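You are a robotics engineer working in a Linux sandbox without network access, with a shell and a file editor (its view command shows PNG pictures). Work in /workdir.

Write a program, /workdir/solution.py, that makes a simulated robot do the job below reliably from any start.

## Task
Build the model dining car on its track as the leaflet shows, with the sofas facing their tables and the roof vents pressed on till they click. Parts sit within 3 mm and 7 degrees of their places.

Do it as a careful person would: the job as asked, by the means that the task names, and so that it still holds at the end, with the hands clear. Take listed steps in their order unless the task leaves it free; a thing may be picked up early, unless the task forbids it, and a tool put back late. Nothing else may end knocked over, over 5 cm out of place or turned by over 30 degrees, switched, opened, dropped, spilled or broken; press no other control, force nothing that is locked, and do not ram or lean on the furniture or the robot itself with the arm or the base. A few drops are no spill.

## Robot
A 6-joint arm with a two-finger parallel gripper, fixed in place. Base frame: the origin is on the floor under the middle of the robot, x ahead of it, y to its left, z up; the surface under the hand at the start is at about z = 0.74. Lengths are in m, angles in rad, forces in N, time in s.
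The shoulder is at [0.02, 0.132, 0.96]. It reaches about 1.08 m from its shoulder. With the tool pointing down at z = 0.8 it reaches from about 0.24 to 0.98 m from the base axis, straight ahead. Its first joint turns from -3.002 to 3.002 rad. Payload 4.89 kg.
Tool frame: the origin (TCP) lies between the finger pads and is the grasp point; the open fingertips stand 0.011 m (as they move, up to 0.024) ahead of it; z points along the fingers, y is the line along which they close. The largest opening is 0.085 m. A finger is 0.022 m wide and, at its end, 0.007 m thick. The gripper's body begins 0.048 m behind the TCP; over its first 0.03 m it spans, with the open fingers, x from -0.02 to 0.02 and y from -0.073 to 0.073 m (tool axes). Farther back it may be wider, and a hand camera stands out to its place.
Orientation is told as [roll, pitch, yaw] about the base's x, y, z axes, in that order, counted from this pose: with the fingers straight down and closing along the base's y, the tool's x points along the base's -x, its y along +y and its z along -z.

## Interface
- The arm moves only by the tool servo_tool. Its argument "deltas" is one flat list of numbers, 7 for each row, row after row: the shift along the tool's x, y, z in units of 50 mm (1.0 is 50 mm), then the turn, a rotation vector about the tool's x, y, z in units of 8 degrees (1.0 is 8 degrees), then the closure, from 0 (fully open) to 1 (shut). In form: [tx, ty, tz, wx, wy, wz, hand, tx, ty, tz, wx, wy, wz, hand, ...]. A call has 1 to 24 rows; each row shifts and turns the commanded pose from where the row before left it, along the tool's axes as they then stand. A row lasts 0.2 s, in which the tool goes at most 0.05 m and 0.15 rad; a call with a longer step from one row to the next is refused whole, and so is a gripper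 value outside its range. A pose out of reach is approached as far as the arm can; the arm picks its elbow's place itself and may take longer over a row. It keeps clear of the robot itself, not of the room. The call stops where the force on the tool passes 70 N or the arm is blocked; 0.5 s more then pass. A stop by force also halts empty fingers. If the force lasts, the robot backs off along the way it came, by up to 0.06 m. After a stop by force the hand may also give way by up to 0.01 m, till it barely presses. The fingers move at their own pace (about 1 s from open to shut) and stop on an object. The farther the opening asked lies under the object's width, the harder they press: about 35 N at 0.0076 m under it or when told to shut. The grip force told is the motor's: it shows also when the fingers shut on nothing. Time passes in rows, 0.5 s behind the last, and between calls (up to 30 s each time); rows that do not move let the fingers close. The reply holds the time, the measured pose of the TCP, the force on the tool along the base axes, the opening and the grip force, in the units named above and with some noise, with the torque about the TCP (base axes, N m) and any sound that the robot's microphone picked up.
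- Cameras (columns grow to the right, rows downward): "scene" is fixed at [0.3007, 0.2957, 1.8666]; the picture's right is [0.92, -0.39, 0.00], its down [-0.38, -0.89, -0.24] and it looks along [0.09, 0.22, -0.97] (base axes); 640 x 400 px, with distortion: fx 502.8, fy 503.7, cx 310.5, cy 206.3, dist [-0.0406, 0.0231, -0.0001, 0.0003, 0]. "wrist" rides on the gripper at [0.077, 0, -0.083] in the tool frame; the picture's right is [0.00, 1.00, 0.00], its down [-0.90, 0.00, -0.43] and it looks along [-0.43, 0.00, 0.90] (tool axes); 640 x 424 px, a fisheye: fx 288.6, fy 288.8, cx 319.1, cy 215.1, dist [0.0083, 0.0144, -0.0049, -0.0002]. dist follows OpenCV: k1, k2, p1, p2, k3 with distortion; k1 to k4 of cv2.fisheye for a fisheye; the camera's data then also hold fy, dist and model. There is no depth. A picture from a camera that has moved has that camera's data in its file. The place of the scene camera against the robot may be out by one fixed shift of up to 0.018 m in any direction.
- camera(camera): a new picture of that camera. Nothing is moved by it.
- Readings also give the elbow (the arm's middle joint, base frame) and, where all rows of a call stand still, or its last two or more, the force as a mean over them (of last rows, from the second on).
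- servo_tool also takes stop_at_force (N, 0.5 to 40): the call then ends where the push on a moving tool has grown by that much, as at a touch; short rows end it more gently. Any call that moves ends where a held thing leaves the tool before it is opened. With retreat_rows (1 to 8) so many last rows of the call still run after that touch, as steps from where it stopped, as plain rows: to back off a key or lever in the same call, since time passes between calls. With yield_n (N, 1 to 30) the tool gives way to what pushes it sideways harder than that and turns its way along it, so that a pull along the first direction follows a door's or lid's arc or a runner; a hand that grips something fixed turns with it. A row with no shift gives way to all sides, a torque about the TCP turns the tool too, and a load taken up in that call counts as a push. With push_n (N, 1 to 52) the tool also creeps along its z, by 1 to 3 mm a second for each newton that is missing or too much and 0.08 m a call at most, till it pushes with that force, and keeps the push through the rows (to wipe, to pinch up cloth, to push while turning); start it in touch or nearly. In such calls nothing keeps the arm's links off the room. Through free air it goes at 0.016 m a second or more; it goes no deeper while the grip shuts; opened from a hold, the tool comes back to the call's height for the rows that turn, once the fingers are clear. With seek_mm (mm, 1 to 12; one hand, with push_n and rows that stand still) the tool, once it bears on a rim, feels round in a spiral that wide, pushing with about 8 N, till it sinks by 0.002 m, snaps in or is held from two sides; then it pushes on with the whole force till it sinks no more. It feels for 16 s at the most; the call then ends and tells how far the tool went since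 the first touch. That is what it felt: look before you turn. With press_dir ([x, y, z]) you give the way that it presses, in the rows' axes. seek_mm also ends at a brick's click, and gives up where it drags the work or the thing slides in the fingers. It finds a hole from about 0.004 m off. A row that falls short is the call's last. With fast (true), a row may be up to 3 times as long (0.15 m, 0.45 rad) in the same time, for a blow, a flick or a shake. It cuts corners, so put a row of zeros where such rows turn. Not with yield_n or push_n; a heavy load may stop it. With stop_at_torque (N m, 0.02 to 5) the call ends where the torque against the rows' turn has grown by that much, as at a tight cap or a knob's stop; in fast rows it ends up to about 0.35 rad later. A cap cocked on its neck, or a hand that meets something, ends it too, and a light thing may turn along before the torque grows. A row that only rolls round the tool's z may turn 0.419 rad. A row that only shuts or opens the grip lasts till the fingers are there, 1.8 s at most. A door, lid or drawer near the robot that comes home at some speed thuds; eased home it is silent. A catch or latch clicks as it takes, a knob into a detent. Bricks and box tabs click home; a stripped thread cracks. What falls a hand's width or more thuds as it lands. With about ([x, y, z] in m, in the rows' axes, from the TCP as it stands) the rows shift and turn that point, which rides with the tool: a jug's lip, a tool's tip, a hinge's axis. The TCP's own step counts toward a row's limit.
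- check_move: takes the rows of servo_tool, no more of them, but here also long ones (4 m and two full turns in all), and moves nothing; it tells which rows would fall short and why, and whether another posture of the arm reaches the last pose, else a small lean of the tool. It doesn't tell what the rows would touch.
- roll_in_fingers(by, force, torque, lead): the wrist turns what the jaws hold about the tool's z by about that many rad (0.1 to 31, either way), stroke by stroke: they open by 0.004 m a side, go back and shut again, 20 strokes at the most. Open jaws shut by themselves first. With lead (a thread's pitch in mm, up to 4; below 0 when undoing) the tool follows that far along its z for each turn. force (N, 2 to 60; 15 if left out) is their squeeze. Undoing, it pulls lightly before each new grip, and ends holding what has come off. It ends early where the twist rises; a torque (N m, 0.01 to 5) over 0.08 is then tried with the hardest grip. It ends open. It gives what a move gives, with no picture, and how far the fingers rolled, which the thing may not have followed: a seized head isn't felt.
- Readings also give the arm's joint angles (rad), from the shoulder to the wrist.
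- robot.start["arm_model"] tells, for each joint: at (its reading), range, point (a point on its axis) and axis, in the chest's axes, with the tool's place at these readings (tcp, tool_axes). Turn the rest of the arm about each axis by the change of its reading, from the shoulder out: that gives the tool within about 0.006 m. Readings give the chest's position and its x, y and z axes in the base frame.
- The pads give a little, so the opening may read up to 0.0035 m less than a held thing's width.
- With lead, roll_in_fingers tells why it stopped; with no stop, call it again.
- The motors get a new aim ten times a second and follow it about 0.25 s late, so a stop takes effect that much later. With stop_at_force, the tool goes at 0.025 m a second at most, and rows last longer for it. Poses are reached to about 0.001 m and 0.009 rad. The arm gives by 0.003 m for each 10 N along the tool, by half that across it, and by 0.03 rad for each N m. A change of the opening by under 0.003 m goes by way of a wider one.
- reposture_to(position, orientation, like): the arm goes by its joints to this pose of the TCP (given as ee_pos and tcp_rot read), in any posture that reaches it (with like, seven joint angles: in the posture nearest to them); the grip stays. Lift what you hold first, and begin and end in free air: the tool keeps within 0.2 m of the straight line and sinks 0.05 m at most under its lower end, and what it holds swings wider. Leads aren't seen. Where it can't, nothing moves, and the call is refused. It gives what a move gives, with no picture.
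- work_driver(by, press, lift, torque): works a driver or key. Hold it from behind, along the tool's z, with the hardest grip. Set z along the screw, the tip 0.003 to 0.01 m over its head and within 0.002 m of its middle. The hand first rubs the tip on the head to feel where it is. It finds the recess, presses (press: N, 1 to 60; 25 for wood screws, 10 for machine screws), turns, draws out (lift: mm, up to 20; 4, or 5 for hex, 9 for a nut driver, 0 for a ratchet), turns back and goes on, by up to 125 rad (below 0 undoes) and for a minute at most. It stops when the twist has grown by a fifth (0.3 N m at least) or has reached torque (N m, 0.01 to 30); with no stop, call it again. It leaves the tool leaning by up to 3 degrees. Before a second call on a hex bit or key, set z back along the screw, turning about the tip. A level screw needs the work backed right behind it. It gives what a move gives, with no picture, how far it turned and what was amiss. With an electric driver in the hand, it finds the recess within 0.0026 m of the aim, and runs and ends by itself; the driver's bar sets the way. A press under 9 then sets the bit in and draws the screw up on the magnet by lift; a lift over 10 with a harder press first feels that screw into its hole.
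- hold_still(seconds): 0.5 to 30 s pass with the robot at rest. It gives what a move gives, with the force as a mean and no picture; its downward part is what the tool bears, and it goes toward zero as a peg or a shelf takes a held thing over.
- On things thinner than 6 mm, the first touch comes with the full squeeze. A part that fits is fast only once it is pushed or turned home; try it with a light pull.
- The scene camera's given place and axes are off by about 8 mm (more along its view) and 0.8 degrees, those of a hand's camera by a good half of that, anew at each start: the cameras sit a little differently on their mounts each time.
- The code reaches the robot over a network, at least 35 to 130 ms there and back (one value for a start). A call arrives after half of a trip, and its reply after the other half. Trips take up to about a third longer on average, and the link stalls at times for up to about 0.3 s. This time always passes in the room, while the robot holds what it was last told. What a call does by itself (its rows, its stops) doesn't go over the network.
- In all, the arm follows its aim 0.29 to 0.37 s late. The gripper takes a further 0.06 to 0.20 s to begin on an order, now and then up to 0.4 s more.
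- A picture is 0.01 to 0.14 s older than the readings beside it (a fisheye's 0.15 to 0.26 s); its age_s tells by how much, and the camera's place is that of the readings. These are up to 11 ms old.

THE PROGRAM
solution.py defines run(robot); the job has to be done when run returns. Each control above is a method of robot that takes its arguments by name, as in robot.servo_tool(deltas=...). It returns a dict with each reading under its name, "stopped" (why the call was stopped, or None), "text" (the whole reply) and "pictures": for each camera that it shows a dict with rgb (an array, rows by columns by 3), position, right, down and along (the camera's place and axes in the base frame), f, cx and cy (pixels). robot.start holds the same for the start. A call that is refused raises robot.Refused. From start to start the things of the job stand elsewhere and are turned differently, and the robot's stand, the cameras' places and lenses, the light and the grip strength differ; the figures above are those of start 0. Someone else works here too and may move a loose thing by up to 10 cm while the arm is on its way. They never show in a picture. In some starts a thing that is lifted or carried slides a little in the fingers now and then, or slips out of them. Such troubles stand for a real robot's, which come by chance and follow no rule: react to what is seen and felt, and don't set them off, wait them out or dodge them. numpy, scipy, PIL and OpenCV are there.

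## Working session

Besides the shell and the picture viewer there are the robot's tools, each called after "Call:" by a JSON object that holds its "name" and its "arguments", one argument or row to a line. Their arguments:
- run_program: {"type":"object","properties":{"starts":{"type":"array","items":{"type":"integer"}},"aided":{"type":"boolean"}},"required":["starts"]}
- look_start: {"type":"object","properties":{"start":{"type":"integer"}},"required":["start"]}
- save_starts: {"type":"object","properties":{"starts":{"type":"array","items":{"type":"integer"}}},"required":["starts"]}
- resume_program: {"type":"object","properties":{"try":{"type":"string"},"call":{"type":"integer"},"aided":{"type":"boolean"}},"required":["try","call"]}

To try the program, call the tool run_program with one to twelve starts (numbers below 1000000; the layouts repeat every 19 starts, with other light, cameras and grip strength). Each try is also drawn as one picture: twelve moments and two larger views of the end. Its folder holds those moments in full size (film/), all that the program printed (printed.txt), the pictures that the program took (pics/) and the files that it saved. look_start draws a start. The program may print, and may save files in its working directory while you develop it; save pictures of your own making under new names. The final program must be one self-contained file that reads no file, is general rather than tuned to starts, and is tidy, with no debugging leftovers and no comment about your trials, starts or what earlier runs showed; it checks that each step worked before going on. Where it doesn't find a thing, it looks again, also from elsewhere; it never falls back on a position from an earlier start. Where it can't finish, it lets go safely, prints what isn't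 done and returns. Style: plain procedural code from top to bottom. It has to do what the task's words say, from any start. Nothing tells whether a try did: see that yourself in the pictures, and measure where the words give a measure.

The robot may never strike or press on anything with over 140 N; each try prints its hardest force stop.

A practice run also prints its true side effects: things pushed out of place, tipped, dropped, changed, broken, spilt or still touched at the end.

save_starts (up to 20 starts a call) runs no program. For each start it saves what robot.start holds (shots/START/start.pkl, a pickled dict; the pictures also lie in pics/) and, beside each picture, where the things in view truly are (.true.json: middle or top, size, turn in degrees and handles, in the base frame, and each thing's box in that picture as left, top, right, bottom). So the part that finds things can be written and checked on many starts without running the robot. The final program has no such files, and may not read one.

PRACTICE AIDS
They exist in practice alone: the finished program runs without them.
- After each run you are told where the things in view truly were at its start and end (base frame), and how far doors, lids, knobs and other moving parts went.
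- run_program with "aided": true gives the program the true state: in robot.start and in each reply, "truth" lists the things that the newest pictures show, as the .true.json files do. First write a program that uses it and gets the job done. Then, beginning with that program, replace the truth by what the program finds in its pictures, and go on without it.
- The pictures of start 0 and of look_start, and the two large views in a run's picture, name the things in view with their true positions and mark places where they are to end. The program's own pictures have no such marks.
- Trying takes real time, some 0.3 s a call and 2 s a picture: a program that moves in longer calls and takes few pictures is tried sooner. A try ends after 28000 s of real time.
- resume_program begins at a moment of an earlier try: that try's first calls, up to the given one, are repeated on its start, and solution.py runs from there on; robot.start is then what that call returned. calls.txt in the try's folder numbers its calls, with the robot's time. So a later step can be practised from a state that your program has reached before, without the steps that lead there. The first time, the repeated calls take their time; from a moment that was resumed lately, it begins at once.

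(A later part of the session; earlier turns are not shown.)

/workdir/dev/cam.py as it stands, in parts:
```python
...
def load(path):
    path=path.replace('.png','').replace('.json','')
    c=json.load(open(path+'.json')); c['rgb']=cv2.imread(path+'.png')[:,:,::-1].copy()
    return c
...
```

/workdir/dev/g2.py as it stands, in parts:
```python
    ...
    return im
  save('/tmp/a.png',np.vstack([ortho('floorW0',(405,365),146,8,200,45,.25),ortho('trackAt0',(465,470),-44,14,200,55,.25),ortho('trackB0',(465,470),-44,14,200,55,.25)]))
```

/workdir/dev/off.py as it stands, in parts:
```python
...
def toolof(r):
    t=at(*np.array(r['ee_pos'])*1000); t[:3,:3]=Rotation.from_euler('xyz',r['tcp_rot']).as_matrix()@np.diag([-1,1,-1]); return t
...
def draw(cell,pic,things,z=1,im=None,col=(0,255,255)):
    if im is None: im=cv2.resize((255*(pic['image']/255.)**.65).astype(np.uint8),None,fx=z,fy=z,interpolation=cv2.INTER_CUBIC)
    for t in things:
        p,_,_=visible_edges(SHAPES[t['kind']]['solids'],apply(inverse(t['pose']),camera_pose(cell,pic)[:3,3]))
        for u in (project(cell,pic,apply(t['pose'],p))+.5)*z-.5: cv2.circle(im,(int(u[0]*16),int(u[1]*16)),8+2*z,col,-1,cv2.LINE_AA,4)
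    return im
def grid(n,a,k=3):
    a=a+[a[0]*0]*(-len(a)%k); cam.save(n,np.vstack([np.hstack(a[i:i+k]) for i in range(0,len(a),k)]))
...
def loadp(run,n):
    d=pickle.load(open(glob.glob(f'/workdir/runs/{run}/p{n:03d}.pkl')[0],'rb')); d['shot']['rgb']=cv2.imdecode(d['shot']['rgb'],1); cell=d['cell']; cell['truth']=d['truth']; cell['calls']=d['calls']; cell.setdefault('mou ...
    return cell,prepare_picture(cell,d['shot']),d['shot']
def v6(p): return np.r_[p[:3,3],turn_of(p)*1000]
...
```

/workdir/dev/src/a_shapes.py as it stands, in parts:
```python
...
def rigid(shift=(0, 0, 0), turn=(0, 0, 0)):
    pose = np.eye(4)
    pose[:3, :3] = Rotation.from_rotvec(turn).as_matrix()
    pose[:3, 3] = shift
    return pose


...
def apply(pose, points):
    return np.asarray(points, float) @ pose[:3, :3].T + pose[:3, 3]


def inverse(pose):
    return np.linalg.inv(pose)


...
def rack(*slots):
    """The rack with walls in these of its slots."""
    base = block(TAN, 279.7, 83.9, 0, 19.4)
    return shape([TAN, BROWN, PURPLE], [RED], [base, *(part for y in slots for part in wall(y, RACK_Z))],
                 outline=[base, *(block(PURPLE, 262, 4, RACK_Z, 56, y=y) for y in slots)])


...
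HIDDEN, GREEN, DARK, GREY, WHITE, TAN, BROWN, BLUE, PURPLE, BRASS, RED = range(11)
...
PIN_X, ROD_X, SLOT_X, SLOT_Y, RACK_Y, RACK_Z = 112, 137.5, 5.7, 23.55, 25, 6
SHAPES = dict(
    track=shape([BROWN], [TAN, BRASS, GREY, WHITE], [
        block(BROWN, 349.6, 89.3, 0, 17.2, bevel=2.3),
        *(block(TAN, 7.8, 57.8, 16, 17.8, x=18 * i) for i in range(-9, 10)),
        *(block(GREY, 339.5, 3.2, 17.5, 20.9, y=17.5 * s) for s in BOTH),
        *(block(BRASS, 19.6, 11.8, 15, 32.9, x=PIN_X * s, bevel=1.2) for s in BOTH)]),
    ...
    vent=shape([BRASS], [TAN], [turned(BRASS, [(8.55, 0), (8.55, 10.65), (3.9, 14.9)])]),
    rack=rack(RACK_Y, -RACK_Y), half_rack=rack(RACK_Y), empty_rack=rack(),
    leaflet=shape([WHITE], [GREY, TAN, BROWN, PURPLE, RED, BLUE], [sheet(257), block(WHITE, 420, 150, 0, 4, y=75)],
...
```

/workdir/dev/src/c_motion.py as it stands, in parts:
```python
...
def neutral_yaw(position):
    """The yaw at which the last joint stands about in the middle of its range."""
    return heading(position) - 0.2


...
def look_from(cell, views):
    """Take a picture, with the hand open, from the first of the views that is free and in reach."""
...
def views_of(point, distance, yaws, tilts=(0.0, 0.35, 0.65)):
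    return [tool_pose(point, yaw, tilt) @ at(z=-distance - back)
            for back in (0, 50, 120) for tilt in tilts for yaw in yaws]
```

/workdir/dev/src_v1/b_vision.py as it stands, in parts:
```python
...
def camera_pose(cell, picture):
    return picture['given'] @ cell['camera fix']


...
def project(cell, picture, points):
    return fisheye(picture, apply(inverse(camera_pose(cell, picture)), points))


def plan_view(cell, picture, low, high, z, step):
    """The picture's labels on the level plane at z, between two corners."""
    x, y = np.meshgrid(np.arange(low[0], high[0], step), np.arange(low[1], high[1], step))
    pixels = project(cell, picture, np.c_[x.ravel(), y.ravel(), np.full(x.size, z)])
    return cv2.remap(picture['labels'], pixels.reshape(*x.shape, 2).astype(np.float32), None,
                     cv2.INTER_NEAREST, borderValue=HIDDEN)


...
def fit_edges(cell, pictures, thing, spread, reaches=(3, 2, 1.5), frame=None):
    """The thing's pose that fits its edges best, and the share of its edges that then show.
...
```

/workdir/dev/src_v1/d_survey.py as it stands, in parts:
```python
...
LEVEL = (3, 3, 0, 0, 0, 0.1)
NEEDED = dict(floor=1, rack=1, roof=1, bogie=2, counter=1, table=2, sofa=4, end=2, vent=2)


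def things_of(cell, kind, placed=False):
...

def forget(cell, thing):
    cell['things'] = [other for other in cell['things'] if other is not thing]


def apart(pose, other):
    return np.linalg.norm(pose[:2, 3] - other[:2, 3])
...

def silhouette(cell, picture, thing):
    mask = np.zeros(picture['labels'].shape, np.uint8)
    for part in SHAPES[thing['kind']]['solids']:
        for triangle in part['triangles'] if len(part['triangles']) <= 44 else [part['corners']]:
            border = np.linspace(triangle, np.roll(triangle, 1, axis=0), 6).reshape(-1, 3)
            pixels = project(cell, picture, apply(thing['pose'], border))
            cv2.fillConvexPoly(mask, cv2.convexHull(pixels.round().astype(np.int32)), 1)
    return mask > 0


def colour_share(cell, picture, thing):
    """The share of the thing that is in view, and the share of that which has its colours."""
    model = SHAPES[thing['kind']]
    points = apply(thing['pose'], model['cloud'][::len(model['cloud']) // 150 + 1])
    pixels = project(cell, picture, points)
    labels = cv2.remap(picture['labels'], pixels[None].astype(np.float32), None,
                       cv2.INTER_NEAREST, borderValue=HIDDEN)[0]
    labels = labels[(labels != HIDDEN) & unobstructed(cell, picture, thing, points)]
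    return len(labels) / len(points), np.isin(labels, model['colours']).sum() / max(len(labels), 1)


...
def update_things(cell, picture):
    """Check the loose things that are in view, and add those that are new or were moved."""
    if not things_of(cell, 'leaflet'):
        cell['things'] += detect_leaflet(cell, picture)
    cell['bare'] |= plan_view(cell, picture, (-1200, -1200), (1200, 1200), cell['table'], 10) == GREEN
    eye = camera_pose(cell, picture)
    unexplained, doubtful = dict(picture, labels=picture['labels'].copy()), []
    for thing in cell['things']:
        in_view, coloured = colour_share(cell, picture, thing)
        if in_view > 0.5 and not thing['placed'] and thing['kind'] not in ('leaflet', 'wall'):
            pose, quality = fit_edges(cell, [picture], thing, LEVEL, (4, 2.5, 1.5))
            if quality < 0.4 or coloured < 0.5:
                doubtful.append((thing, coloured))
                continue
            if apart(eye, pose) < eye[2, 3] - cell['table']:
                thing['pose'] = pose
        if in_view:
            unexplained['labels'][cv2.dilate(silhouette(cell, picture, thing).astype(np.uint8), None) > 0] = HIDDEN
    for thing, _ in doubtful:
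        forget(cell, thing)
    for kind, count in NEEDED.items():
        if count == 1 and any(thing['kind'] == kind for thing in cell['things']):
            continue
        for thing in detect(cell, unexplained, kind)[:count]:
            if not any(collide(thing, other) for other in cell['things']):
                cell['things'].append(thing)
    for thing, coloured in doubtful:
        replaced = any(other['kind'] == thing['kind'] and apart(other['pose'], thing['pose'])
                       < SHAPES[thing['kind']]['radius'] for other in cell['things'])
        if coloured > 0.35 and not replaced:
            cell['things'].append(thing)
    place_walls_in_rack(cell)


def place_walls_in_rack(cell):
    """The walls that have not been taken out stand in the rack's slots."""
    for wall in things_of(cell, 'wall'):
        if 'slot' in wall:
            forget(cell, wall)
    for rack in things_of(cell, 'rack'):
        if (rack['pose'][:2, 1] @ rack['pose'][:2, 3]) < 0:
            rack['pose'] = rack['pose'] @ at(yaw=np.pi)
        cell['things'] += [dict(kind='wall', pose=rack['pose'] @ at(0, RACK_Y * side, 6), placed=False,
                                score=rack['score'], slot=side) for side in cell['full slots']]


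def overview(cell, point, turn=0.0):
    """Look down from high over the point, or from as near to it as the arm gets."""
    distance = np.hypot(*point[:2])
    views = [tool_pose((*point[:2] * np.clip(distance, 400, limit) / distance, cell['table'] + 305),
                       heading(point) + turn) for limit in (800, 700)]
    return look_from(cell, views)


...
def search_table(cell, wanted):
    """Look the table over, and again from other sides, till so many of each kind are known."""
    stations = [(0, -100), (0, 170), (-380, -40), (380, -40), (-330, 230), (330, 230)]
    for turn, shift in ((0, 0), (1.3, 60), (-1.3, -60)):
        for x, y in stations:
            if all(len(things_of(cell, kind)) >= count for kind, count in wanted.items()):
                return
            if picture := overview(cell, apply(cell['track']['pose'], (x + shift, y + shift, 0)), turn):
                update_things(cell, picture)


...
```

```bash
cd /workdir/dev; python - <<'E'
p='/workdir/dev/src/a_shapes.py'; s=open(p).read()
s=s.replace("rack=rack(RACK_Y, -RACK_Y), half_rack=rack(RACK_Y), empty_rack=rack(),","rack=rack(RACK_Y, -RACK_Y), empty_rack=rack(),")
open(p,'w').write(s)
p='/workdir/dev/src/d_survey.py'; s=open(p).read()
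s=s.replace('''def forget(cell, thing):
    cell['things'] = [other for other in cell['things'] if other is not thing]


''','')
a=s.index("def silhouette("); b=s.index("def colour_share(")
s=s[:a]+'''def silhouette(cell, picture, thing, colours=None, margin=0):
    """The pixels that the thing covers, or only its solids of these colours."""
    mask = np.zeros(picture['labels'].shape, np.uint8)
    for part in SHAPES[thing['kind']]['solids']:
        if colours is None or part['colour'] in colours:
            for corners in part['triangles'] if len(part['triangles']) <= 44 else [part['corners']]:
                border = np.linspace(corners, np.roll(corners, 1, axis=0), 6).reshape(-1, 3)
                pixels = project(cell, picture, apply(thing['pose'], border))
                cv2.fillConvexPoly(mask, cv2.convexHull(pixels.round().astype(np.int32)), 1)
    return cv2.dilate(mask, None, iterations=margin) > 0


def colour_overlap(cell, picture, thing):
    """How well the thing's silhouette and the patch of its colours there cover each other, from 0 to 1."""
    inside = silhouette(cell, picture, thing)
    around = (cv2.dilate(inside.astype(np.uint8), None, iterations=7) > 0) & ~inside
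    own = np.isin(picture['labels'], SHAPES[thing['kind']]['colours'])
    return (own & inside).sum() / ((inside & (picture['labels'] != HIDDEN)).sum() + (own & around).sum() + 1)


'''+s[b:]
s=s.replace("""    cell['bare'] |= plan_view(cell, picture, (-1200, -1200), (1200, 1200), cell['table'], 10) == GREEN
""","")
s=s.replace("unexplained['labels'][cv2.dilate(silhouette(cell, picture, thing).astype(np.uint8), None) > 0] = HIDDEN","unexplained['labels'][silhouette(cell, picture, thing, margin=1)] = HIDDEN")
s=s.replace("""    place_walls_in_rack(cell)
""","")
a=s.index("def place_walls_in_rack("); b=s.index("def overview(")
s=s[:a]+s[b:]
s=s.replace("""    stations = [(0, -100), (0, 170), (-380, -40), (380, -40), (-330, 230), (330, 230)]
""","").replace("in stations:","in STATIONS:")
s=s.replace("""counter=1, table=2, sofa=4, end=2, vent=2)
""","""counter=1, table=2, sofa=4, end=2, vent=2)
STATIONS = [(0, -100), (0, 170), (-380, -40), (380, -40), (-330, 230), (330, 230)]
""")
open(p,'w').write(s)
E
cat > src/d_tumbled.py <<'E'
# ---------------------------------------------------------------- finding a part that has fallen

def stray_patches(cell, picture, kind, point):
    """The patches of the kind's main colour that no known thing explains, the nearest to the point first.

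    Each comes as its points on the level plane through the point.
    """
    model, labels = SHAPES[kind], picture['labels'].copy()
    for thing in cell['things']:
        if colour_share(cell, picture, thing)[0]:
            alike = None if thing['kind'] == 'leaflet' else model['main']
            labels[silhouette(cell, picture, thing, alike, margin=3)] = HIDDEN
    span = 1.2 * (camera_pose(cell, picture)[2, 3] - point[2]) + model['radius']
    step = span / 350
    mask = np.isin(plan_view(cell, dict(picture, labels=labels), point - span, point + span, point[2], step),
                   model['main']).astype(np.uint8)
    speck, join = (np.ones((2 * int(size / step) + 3,) * 2) for size in (model['radius'] / 100, model['radius'] / 2.5))
    mask = cv2.morphologyEx(mask, cv2.MORPH_OPEN, speck)
    count, patches = cv2.connectedComponents(cv2.morphologyEx(mask, cv2.MORPH_CLOSE, join[:21, :21]))
    patches = [point[:2] - span + np.argwhere(patches == i)[:, ::-1] * step for i in range(1, count)]
    sides = np.sort(np.ptp(model['corners'], axis=0))
    patches = [patch for patch in patches if len(patch) * step ** 2 > 0.25 * sides[0] * sides[2]
               and np.ptp(patch, axis=0).max() < 3.5 * sides[2]]
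    return sorted(patches, key=lambda patch: np.linalg.norm(patch.mean(0) - point[:2]))


def grazing_planes(eye, patch, z):
    """Planes through the eye that touch the patch from all sides, as normals and offsets."""
    angles = np.arange(16) * np.pi / 8
    directions = np.c_[np.cos(angles), np.sin(angles)]
    normals = np.c_[directions * (eye[2] - z), ((patch - eye[:2]) @ directions.T).max(0)]
    normals /= np.linalg.norm(normals, axis=1, keepdims=True)
    return np.c_[normals, normals @ eye]


def poses_between(planes, kind, count=20):
    """Some quite different poses in which the part's main body about touches all the planes."""
    model, normals = SHAPES[kind], planes[:, :3]
    corners = np.vstack([part['corners'] for part in model['solids'] if part['colour'] in model['main']])
    corners = corners[ConvexHull(corners).vertices]

    def misfit(turns):
        room = planes[:, 3] - (normals @ turns.as_matrix() @ corners.T).max(2)
        shifts = room @ np.linalg.pinv(normals).T
        return abs(shifts @ normals.T - room).mean(1), shifts

    turns, poses = Rotation.random(3000, random_state=0), []
    errors = misfit(turns)[0]
    nudges = np.random.default_rng(0).normal(size=(120, 3)) * (np.arange(120) > 0)[:, None]
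    for _ in range(count):
        turn = turns[errors.argmin()]
        errors[(turns * turn.inv()).magnitude() < 0.6] = np.inf
        for size in (0.12, 0.06, 0.03, 0.015, 0.007):
            nearby = Rotation.from_rotvec(size * nudges) * turn
            near_errors, shifts = misfit(nearby)
            turn, shift = nearby[near_errors.argmin()], shifts[near_errors.argmin()]
        poses.append(rigid(shift, turn.as_rotvec()))
    return poses


def best_fit(cell, pictures, kind, poses):
    """The part in the pose, near one of these, that the pictures bear out best; None if they bear out none."""
    options, turn = [], 3 / SHAPES[kind]['radius']
    for pose in poses:
        thing = dict(kind=kind, pose=pose, placed=False)
        for reaches in ((6, 4), (3, 2, 1.5)):
            thing['pose'], quality = fit_edges(cell, pictures, thing, (3, 3, 3, 0.1, 0.1, turn), reaches)
        overlap = np.mean([colour_overlap(cell, picture, thing) for picture in pictures])
        sunk = cell['table'] - apply(thing['pose'], SHAPES[kind]['corners'])[:, 2].min()
        if quality > 0.45 and overlap > 0.4 and sunk < 3:
            options.append(dict(thing, score=quality + overlap))
    return max(options, key=lambda thing: thing['score'], default=None)


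def locate(cell, kind, last_pose):
    """Look from three sides for a part that may lie any way up near this pose, and add it to the things."""
    point = np.append(last_pose[:2, 3], cell['table'] + 20)
    picture = overview(cell, point)
    patches = stray_patches(cell, picture, kind, point)[:3] if picture else []
    for spot in [*(np.append(patch.mean(0), point[2]) for patch in patches), point]:
        pictures = [look_from(cell, views_of(spot, 125 + 0.7 * SHAPES[kind]['radius'],
                                             neutral_yaw(spot) + turn + np.array([0, 0.4, -0.4]), (0.15, 0.5, -0.5)))
                    for turn in (-2.1, 0, 2.1)]
        pictures = list(filter(None, pictures))
        planes = [grazing_planes(camera_pose(cell, picture)[:3, 3], patch, spot[2])
                  for picture in pictures for patch in stray_patches(cell, picture, kind, spot)[:1]]
        poses = poses_between(np.vstack(planes), kind) if len(planes) > 1 else []
        if thing := best_fit(cell, pictures, kind, [last_pose, *poses]):
            cell['things'].append(thing)
            for picture in pictures:
                update_things(cell, picture)
            return thing
    return None


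E
cat > /tmp/t2.py <<'E'
exec(open('/workdir/dev/off.py').read())
def fixcell(cell):
    cell['things']=[t for t in cell['things'] if t['kind']!='wall' or t['placed']]
ims=[]
for run,kind in (('016_start6','end'),('016_start8','floor'),('016_start2','floor')):
    ns=sorted(int(f[-7:-4]) for f in glob.glob(f'/workdir/runs/{run}/p*.pkl'))[-5:]
    L=[l for l in open(f'/workdir/runs/{run}/log.txt') if 'LIES' in l][0]; x=eval(L[L.index('{'):]); print(x)
    cell,pic,_=loadp(run,ns[0]); fixcell(cell)
    point=np.append(cell['tool'][:2,3],cell['table']+20)
    P=stray_patches(cell,pic,kind,point); print([(p.mean(0),len(p)) for p in P])
    spot=np.append(P[0].mean(0),point[2])
    pics=[loadp(run,n)[1] for n in ns[2:]]
    t0=time.time()
    planes=[grazing_planes(camera_pose(cell,p)[:3,3],q,spot[2]) for p in pics for q in stray_patches(cell,p,kind,spot)[:1]]
    t1=time.time(); poses=poses_between(np.vstack(planes),kind); t2=time.time()
    k=SHAPES[kind]['corners']; mid=(k.min(0)+k.max(0))/2
    for p in poses:
        t=best_fit(cell,pics,kind,[p])
        if t: print('  ',apply(p,mid),p[2,:3],'->',apply(t['pose'],mid),t['pose'][2,:3],round(t['score'],2))
    t=best_fit(cell,pics,kind,poses); print(t1-t0,t2-t1,(time.time()-t2)/2)
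    ims+=[draw(cell,p,[t] if t else [])[:,108:532] for p in pics]
grid('/tmp/a.png',ims,3)
E
python /tmp/t2.py
```

```text
{'name': 'carriage end', 'centre': [0.654, 0.162, 0.754], 'size': [0.029, 0.058, 0.05], 'yaw': -15.0, 'tilt': 90, 'foot_top_z': [0.74, 0.769]}
[(array([655.48, 161.67]), 1629)]
   [655.03 161.5  754.95] [-1.    0.02  0.02] -> [654.74 161.48 755.16] [-1.    0.01  0.  ] 1.81
   [655.05 161.5  754.95] [-1.   -0.02 -0.02] -> [654.73 161.5  755.16] [-1.   -0.01 -0.  ] 1.75
   [654.79 161.38 754.98] [-1.    0.03 -0.07] -> [654.73 161.5  755.16] [-1.   -0.01 -0.  ] 1.75
0.6344990730285645 0.3988819122314453 7.172115445137024
{'name': 'carriage floor', 'centre': [0.601, 0.525, 0.788], 'size': [0.3, 0.058, 0.083], 'yaw': -45.0, 'tilt': 17, 'foot_top_z': [0.74, 0.837]}
[(array([591.2 , 515.07]), 5502)]
   [603.43 526.47 786.91] [0.01 0.35 0.94] -> [600.47 525.02 788.26] [-0.    0.29  0.96] 1.64
   [594.41 519.64 788.48] [-0.    0.09  1.  ] -> [600.46 525.02 788.26] [-0.    0.29  0.96] 1.64
   [605.87 527.09 786.58] [-0.02 -0.4   0.91] -> [600.47 525.02 788.27] [ 0.   -0.29  0.96] 1.63
   [603.03 526.74 786.91] [-0.01 -0.35  0.94] -> [600.47 525.02 788.28] [ 0.   -0.29  0.96] 1.64
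   [614.27 542.   781.5 ] [-0.04  0.76  0.64] -> [600.47 525.03 788.3 ] [-0.    0.29  0.96] 1.63
   [597.81 522.85 787.78] [ 0.   -0.2   0.98] -> [600.47 525.02 788.28] [ 0.   -0.29  0.96] 1.64
0.9060976505279541 0.3765428066253662 16.161592483520508
{'name': 'carriage floor', 'centre': [0.377, 0.384, 0.781], 'size': [0.3, 0.058, 0.083], 'yaw': 135.0, 'tilt': 0, 'foot_top_z': [0.74, 0.823]}
[(array([376.64, 386.12]), 5982)]
   [379.4  390.21 785.04] [-0.04  0.12  0.99] -> [376.66 385.56 781.9 ] [-0.  0.  1.] 1.75
   [367.44 374.12 783.55] [0.01 0.35 0.94] -> [376.63 385.55 781.87] [0. 0. 1.] 1.76
   [394.02 395.83 783.44] [-0.03 -0.45  0.89] -> [378.76 387.86 782.39] [ 0.   -0.09  1.  ] 1.49
   [372.24 379.92 784.54] [-0.02 -0.18  0.98] -> [376.64 385.56 781.88] [-0. -0.  1.] 1.76
   [400.54 401.63 781.32] [0.03 0.64 0.76] -> [382.02 390.94 784.16] [0.   0.21 0.98] 1.43
   [378.78 389.5  785.13] [ 0.04 -0.09  0.99] -> [376.65 385.55 781.9 ] [ 0. -0.  1.] 1.75
   [358.35 366.07 780.95] [-0.02 -0.62  0.78] -> [376.61 385.51 781.87] [-0. -0.  1.] 1.75
   [378.6  389.31 785.16] [ 0.04 -0.09  1.  ] -> [376.65 385.55 781.9 ] [ 0. -0.  1.] 1.75
   [359.04 375.03 783.39] [-0.08 -0.47  0.88] -> [376.63 385.55 781.87] [-0. -0.  1.] 1.76
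0.732825756072998 0.26436448097229004 13.919551610946655
```

```bash
cd /workdir; sed -n '403,411p' runs/016_start10/calls.txt | cut -c1-260; cat > solution.py <<'E'
import numpy as np, pickle
from scipy.spatial.transform import Rotation as R
def pose(r):
    t=np.eye(4); t[:3,3]=np.array(r['ee_pos'])*1000; t[:3,:3]=R.from_euler('xyz',r['tcp_rot']).as_matrix()@np.diag([-1,1,-1]); return t
def run(robot):
    log=[(None,{k:v for k,v in robot.start.items() if k!='pictures'})]
    def go(rows,**k):
        r=robot.servo_tool(deltas=np.ravel([[a[0]/50,a[1]/50,a[2]/50,a[3]/139.626,a[4]/139.626,a[5]/139.626,0] for a in rows]).tolist(),**k); log.append(((rows,k),dict(r)))
    Z=[0]*6
    go([[-35,30,10,0,0,0]]*4+[Z]*2); go([[0,0,0,0,0,100]]*7+[Z]*2)
    for i in range(12): go([[0,0,3,0,0,0]]+[Z]*2)
    for i in range(16): go([[0.25,0,0,0,0,0]]+[Z]*2)
    for i in range(16): go([[0,0.25,0,0,0,0]]+[Z]*2)
    for i in range(12): go([[0,0,0,0,0,2]]+[Z]*2)
    for i in range(12): go([[0,0,0.8,0,0,0]]*4+[Z]*2,stop_at_force=3)
    for i in range(8): go([Z]*3)
    for i in range(8): go([[0,0,-10*(-1)**i,0,0,0]]+[Z]*2)
    pickle.dump(log,open('log.pkl','wb'))
E
```

```text
403 718.8 s servo_tool
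404 720.1 s servo_tool
405 721.4 s servo_tool
406 722.7 s servo_tool
407 724.0 s servo_tool
408 725.3 s servo_tool
409 726.6 s servo_tool
410 729.3 s servo_tool
411 731.2 s servo_tool
```

Call:
{"name": "run_program", "arguments": {
  "starts": [0]
}}

```text
start 0: the program ran to its end; ended at 124 s after 86 calls; force stops 0; side effects: none; picture: runs/017_start0/film.png
truly, at the start (base frame, m): bogie middle [0.188, 0.695, 0.755], turned 7.0 degrees; bogie middle [0.856, 0.302, 0.755], turned -71.0 degrees; carriage floor middle [0.405, 0.365, 0.781], turned 146.0 degrees; model sofa middle [0.309, 0.634, 0.754], turned -124.0 degrees; model sofa middle [0.286, 0.58, 0.754], turned 147.0 degrees; model sofa middle [0.622, 0.254, 0.754], turned -11.0 degrees; model sofa middle [0.657, 0.317, 0.754], turned 159.0 degrees; model table middle [0.378, 0.847, 0.75], turned -158.0 degrees; model table middle [0.251, 0.534, 0.75], turned 142.0 degrees; model counter middle [0.065, 0.66, 0.759], turned 31.0 degrees; carriage end middle [0.598, 0.154, 0.765], turned 78.0 degrees; carriage end middle [0.7, 0.21, 0.765], turned 175.0 degrees; window wall middle [0.304, 0.757, 0.771], turned -45.0 degrees; window wall middle [0.339, 0.792, 0.771], turned -45.0 degrees; carriage roof middle [0.559, 0.544, 0.748], turned -44.0 degrees; roof vent middle [0.673, 0.536, 0.747], turned -158.0 degrees
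truly, at the end (base frame, m): bogie middle [0.188, 0.695, 0.755], turned 7.0 degrees; bogie middle [0.856, 0.302, 0.755], turned -71.0 degrees; carriage floor middle [0.405, 0.365, 0.781], turned 146.0 degrees; model sofa middle [0.309, 0.634, 0.754], turned -124.0 degrees; model sofa middle [0.286, 0.58, 0.754], turned 147.0 degrees; model sofa middle [0.622, 0.254, 0.754], turned -11.0 degrees; model sofa middle [0.657, 0.317, 0.754], turned 159.0 degrees; model table middle [0.378, 0.847, 0.75], turned -158.0 degrees; model table middle [0.251, 0.534, 0.75], turned 142.0 degrees; model counter middle [0.065, 0.66, 0.759], turned 31.0 degrees; carriage end middle [0.598, 0.154, 0.765], turned 78.0 degrees; carriage end middle [0.7, 0.21, 0.765], turned 175.0 degrees; window wall middle [0.304, 0.757, 0.771], turned -45.0 degrees; window wall middle [0.339, 0.792, 0.771], turned -45.0 degrees; carriage roof middle [0.559, 0.544, 0.748], turned -44.0 degrees; roof vent middle [0.673, 0.536, 0.747], turned -158.0 degrees
```

```bash
cd /workdir; cat > /tmp/q.py <<'E'
exec(open('/workdir/dev/off.py').read())
L=pickle.load(open('/workdir/runs/017_start0/log.pkl','rb'))
C=toolof(L[0][1]); prev=C
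for i,(cmd,r) in enumerate(L[1:]):
    for a in cmd[0]: C=C@rigid(a[:3],np.array(a[3:])/1000)
    T=toolof(r)
    if i>0: print(i,cmd[0][0],'err',v6(inverse(C)@T).round(1),'step',v6(inverse(prev)@T).round(1),T[:3,3].round(1),np.array(r['joint angles'])[[0,1,3,4,5,6]]*1000)
    prev=T
E
python /tmp/q.py | sed 's/  */ /g; s/\. / /g' | awk 'NR<=13 || (NR>13 && NR<=25) || (NR>45 && NR<=72) || NR>77'
```

```text
1 [0, 0, 0, 0, 0, 100] err [-0 0.4 -0.2 0 0 -0 ] step [ -0.2 0 1.5 0 0 700 ] [ 562 369.9 1008.5] [ 419 319 1543 1864 1571 1119.]
2 [0, 0, 3, 0, 0, 0] err [ 0.1 0.4 -0.3 0 0 -0 ] step [0.1 0 2.9 0 0 0 ] [ 561.9 370 1005.6] [ 419 321 1548 1871 1571 1119.]
3 [0, 0, 3, 0, 0, 0] err [ 0 0.4 -0.1 0 0 -0 ] step [-0.1 -0.1 3.2 0 0 0 ] [ 561.9 369.9 1002.4] [ 419 325 1553 1878 1571 1119.]
4 [0, 0, 3, 0, 0, 0] err [ 0.2 0.2 -0.2 0 0 -0 ] step [ 0.2 -0.1 2.9 0 0 0 ] [561.7 369.9 999.5] [ 419 326 1559 1885 1571 1119.]
5 [0, 0, 3, 0, 0, 0] err [ 0.1 0.6 -0.2 0 0 -0 ] step [-0.1 0.3 3 0 0 0 ] [562 370.1 996.5] [ 419 328 1564 1892 1571 1119.]
6 [0, 0, 3, 0, 0, 0] err [ 1.1 0 -0.2 0 0 -0 ] step [ 1 -0.6 3 0 0 0 ] [560.9 370.3 993.5] [ 421 330 1571 1901 1571 1119.]
7 [0, 0, 3, 0, 0, 0] err [ 0.1 0.3 -0.1 0 0 -0 ] step [-0.9 0.3 3.1 0 0 0 ] [561.8 369.9 990.4] [ 419 333 1574 1908 1571 1119.]
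8 [0, 0, 3, 0, 0, 0] err [ 1.1 0 0 0 0 -0 ] step [ 0.9 -0.3 3.1 0 0 0 ] [560.9 370.3 987.3] [ 421 333 1581 1915 1571 1119.]
9 [0, 0, 3, 0, 0, 0] err [ 1.2 -0.1 -0.2 0 0 -0 ] step [ 0.2 -0.1 2.8 0 0 0 ] [560.7 370.3 984.5] [ 421 337 1585 1922 1571 1119.]
10 [0, 0, 3, 0, 0, 0] err [ 0.8 -0.8 -0.1 0 0 -0 ] step [-0.4 -0.7 3.1 0 0 0 ] [560.6 369.5 981.4] [ 419 337 1593 1930 1571 1119.]
11 [0, 0, 3, 0, 0, 0] err [ 0.2 0.5 -0.1 0 0 -0 ] step [-0.6 1.3 3 0 0 0 ] [561.9 370.1 978.4] [ 419 342 1593 1936 1571 1119.]
12 [0, 0, 3, 0, 0, 0] err [ 0.3 0.2 -0.1 0 0 -0 ] step [ 0.1 -0.3 3 0 0 0 ] [561.6 369.9 975.4] [ 419 346 1599 1943 1571 1119.]
13 [0, 0, 3, 0, 0, 0] err [ 0.1 0.4 -0.2 0 0 -0 ] step [-0.2 0.3 2.9 0 0 0 ] [561.9 370 972.5] [ 419 347 1602 1950 1571 1119.]
14 [0.25, 0, 0, 0, 0, 0] err [-0.1 0.4 -0.2 0 0 -0 ] step [0 0 0 0 0 0.] [561.9 370 972.5] [ 419 347 1602 1950 1571 1119.]
15 [0.25, 0, 0, 0, 0, 0] err [ 0.8 0 0.1 0 0 -0 ] step [ 1.2 -0.4 0.3 0 0 0 ] [560.7 370.5 972.2] [ 421 346 1604 1951 1571 1119.]
16 [0.25, 0, 0, 0, 0, 0] err [ 0.5 -0 0.1 0 0 -0 ] step [-0.1 -0.1 0 0 0 0 ] [560.7 370.4 972.2] [ 421 346 1604 1951 1571 1119.]
17 [0.25, 0, 0, 0, 0, 0] err [ 0.3 0 0.1 0 0 -0 ] step [0.1 0.1 0 0 0 0 ] [560.7 370.5 972.2] [ 421 346 1604 1951 1571 1119.]
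18 [0.25, 0, 0, 0, 0, 0] err [ 0 -0 0.1 0 0 -0 ] step [-0.1 -0.1 0 0 0 0 ] [560.7 370.4 972.2] [ 421 346 1604 1951 1571 1119.]
19 [0.25, 0, 0, 0, 0, 0] err [-0.2 -0 0.1 0 0 -0 ] step [0 0 0 0 0 0.] [560.7 370.4 972.2] [ 421 346 1604 1951 1571 1119.]
20 [0.25, 0, 0, 0, 0, 0] err [-0.4 0 0.1 0 0 -0 ] step [0.1 0.1 0 0 0 0 ] [560.7 370.5 972.2] [ 421 346 1604 1951 1571 1119.]
21 [0.25, 0, 0, 0, 0, 0] err [-0.7 0 0.1 0 0 -0 ] step [-0 -0 0 0 0 0.] [560.7 370.5 972.2] [ 421 346 1604 1951 1571 1119.]
22 [0.25, 0, 0, 0, 0, 0] err [-0.9 0 0.1 0 0 -0 ] step [-0 -0 0 0 0 0.] [560.7 370.5 972.2] [ 421 346 1604 1951 1571 1119.]
23 [0.25, 0, 0, 0, 0, 0] err [-1.2 0 0.1 0 0 -0 ] step [-0 -0 0 0 0 0.] [560.7 370.5 972.2] [ 421 346 1604 1951 1571 1119.]
24 [0.25, 0, 0, 0, 0, 0] err [-0.8 -0.2 -0.1 0 0 -0 ] step [ 0.6 -0.2 -0.2 0 0 0 ] [560.1 370.7 972.4] [ 421 346 1606 1951 1571 1121.]
25 [0.25, 0, 0, 0, 0, 0] err [-1 -0.1 -0.1 0 0 -0 ] step [0.1 0.1 0 0 0 0 ] [560.1 370.8 972.4] [ 421 346 1606 1951 1571 1121.]
46 [0, 0, 0, 0, 0, 2] err [-1 -1.5 0.9 0 0 -2 ] step [0.1 0.1 0 0 0 0 ] [561 373.4 971.4] [ 424 353 1599 1951 1571 1124.]
47 [0, 0, 0, 0, 0, 2] err [-1.2 -1.4 -0 0 0 -4 ] step [-0.2 0.1 -0.9 0 0 0 ] [561.2 373.4 972.3] [ 424 351 1599 1950 1571 1124.]
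48 [0, 0, 0, 0, 0, 2] err [-1.2 -1.4 -0 0 0 2 ] step [0 0 0 0 0 8.] [561.2 373.4 972.3] [ 424 351 1599 1950 1571 1133.]
49 [0, 0, 0, 0, 0, 2] err [-1.2 -1.4 -0 0 0 0 ] step [-0 0 0 0 0 0.] [561.2 373.4 972.3] [ 424 351 1599 1950 1571 1133.]
50 [0, 0, 0, 0, 0, 2] err [-1.2 -1.4 -0 0 0 -2 ] step [-0 0 0 0 0 0.] [561.2 373.4 972.3] [ 424 351 1599 1950 1571 1133.]
51 [0, 0, 0, 0, 0, 2] err [-0.7 -0.6 -0.2 0 0 -4 ] step [ 0.4 0.8 -0.2 0 0 0 ] [561.4 374.3 972.5] [ 426 353 1595 1948 1571 1133.]
52 [0, 0, 0, 0, 0, 2] err [-0.8 -0.7 -0.2 0 0 3 ] step [-0.1 -0.1 0 0 0 9 ] [561.4 374.2 972.5] [ 426 353 1595 1948 1571 1141.]
53 [0, 0, 0, 0, 0, 2] err [-0.8 -0.7 -0.2 0 0 1 ] step [-0 0 0 0 0 0.] [561.4 374.2 972.5] [ 426 353 1595 1948 1571 1141.]
54 [0, 0, 0, 0, 0, 2] err [-0.8 -0.7 -0.2 0 0 -1 ] step [-0 0 0 0 0 0.] [561.4 374.2 972.5] [ 426 353 1595 1948 1571 1141.]
55 [0, 0, 0, 0, 0, 2] err [-0.8 -0.7 -0.2 0 0 -3 ] step [-0 0 0 0 0 0.] [561.4 374.2 972.5] [ 426 353 1595 1948 1571 1141.]
56 [0, 0, 0, 0, 0, 2] err [-0.8 -0.7 -0.2 0 0 -5 ] step [-0 0 0 0 0 0.] [561.4 374.2 972.5] [ 426 353 1595 1948 1571 1141.]
57 [0, 0, 0, 0, 0, 2] err [-0.8 -0.7 -0.2 0 0 2 ] step [-0 0 0 0 0 9.] [561.4 374.2 972.5] [ 426 353 1595 1948 1571 1150.]
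58 [0, 0, 0.8, 0, 0, 0] err [-1 -0.5 -0.1 0 0 2 ] step [-0.2 0.2 3.3 0 0 0 ] [561.7 374.2 969.2] [ 426 356 1600 1957 1571 1150.]
59 [0, 0, 0.8, 0, 0, 0] err [-1.5 -1.1 -1.2 0 0 2 ] step [-0.5 -0.7 2.1 0 0 0 ] [561.6 373.4 967.1] [ 424 356 1604 1962 1571 1150.]
60 [0, 0, 0.8, 0, 0, 0] err [ 0.1 -0.4 -0.3 0 0 2 ] step [1.6 0.7 4.1 0 0 0 ] [560.9 375 963 ] [ 426 361 1609 1970 1571 1152.]
61 [0, 0, 0.8, 0, 0, 0] err [-0.1 -0.6 -0.6 0 0 2 ] step [-0.2 -0.2 2.9 0 0 0 ] [560.9 374.7 960.1] [ 426 363 1614 1977 1571 1152.]
62 [0, 0, 0.8, 0, 0, 0] err [-0.1 -0.8 -0.5 0 0 2 ] step [ 0 -0.1 3.3 0 0 0 ] [560.8 374.6 956.8] [ 426 367 1620 1984 1571 1152.]
63 [0, 0, 0.8, 0, 0, 0] err [-0.3 -0.5 0.5 0 0 2 ] step [-0.2 0.3 4.2 0 0 0 ] [561.1 374.7 952.6] [ 426 370 1625 1995 1571 1152.]
64 [0, 0, 0.8, 0, 0, 0] err [-1.3 -0.3 0.3 0 0 2 ] step [-1 0.2 3 0 0 0 ] [562 374.2 949.6] [ 426 375 1627 2002 1571 1150.]
65 [0, 0, 0.8, 0, 0, 0] err [-1.7 -1.2 -0.2 0 0 2 ] step [-0.4 -0.9 2.7 0 0 0 ] [561.7 373.2 946.9] [ 424 375 1634 2009 1571 1150.]
66 [0, 0, 0.8, 0, 0, 0] err [-1.2 -0.3 -0.5 0 0 2 ] step [0.5 0.9 2.9 0 0 0 ] [561.9 374.2 944 ] [ 426 380 1635 2016 1571 1150.]
67 [0, 0, 0.8, 0, 0, 0] err [-1.4 -0.4 0.3 0 0 2 ] step [-0.2 -0.1 4 0 0 0 ] [562 374 940.] [ 426 384 1641 2025 1571 1150.]
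68 [0, 0, 0.8, 0, 0, 0] err [-1.3 -0.3 -0.2 0 0 2 ] step [0.1 0.1 2.7 0 0 0 ] [562 374.1 937.3] [ 426 387 1644 2032 1571 1150.]
69 [0, 0, 0.8, 0, 0, 0] err [-1.2 -0.3 0.7 0 0 2 ] step [0.1 0 4.1 0 0 0 ] [561.9 374.2 933.2] [ 426 391 1649 2040 1571 1150.]
70 [0, 0, 0, 0, 0, 0] err [-1.2 -0.3 0.6 0 0 2 ] step [-0 -0 -0.1 0 0 0 ] [561.9 374.2 933.3] [ 426 391 1649 2040 1571 1150.]
71 [0, 0, 0, 0, 0, 0] err [-1.2 -0.3 0.6 0 0 2 ] step [-0 -0 0 0 0 0.] [561.9 374.2 933.3] [ 426 391 1649 2040 1571 1150.]
72 [0, 0, 0, 0, 0, 0] err [-1.2 -0.3 0.6 0 0 2 ] step [-0 -0 0 0 0 0.] [561.9 374.2 933.3] [ 426 391 1649 2040 1571 1150.]
78 [0, 0, -10, 0, 0, 0] err [-1.3 -0.3 0.2 0 0 2 ] step [ -0.1 -0 -10.4 0 0 0 ] [562 374.1 943.7] [ 426 380 1635 2016 1571 1150.]
79 [0, 0, 10, 0, 0, 0] err [-1.2 -0.2 0.3 0 0 2 ] step [ 0.1 0.1 10.1 0 0 0 ] [562 374.3 933.6] [ 426 391 1649 2040 1571 1150.]
80 [0, 0, -10, 0, 0, 0] err [-0.6 -1.3 -0.2 0 0 2 ] step [ 0.6 -1.1 -10.5 0 0 0 ] [560.8 373.9 944.1] [ 426 377 1639 2018 1571 1150.]
81 [0, 0, 10, 0, 0, 0] err [-1.7 -1.1 0 0 0 2 ] step [-1.1 0.2 10.2 0 0 0 ] [561.8 373.3 933.9] [ 424 389 1651 2040 1571 1148.]
82 [0, 0, -10, 0, 0, 0] err [-1 -1 0.2 0 0 2 ] step [ 0.7 0 -9.8 0 0 0 ] [561.3 373.8 943.7] [ 426 379 1637 2016 1571 1150.]
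83 [0, 0, 10, 0, 0, 0] err [-1.2 -1.1 0.1 0 0 2 ] step [-0.2 -0.1 9.9 0 0 0 ] [561.4 373.6 933.8] [ 426 389 1651 2040 1571 1150.]
84 [0, 0, -10, 0, 0, 0] err [-1.3 -0.9 -0.4 0 0 2 ] step [ -0.1 0.2 -10.5 0 0 0 ] [561.6 373.7 944.3] [ 426 379 1637 2016 1571 1150.]
85 [0, 0, 10, 0, 0, 0] err [-0.9 -0.9 -0.9 0 0 2 ] step [0.4 0 9.5 0 0 0 ] [561.3 374 934.8] [ 426 389 1649 2039 1571 1150.]
```

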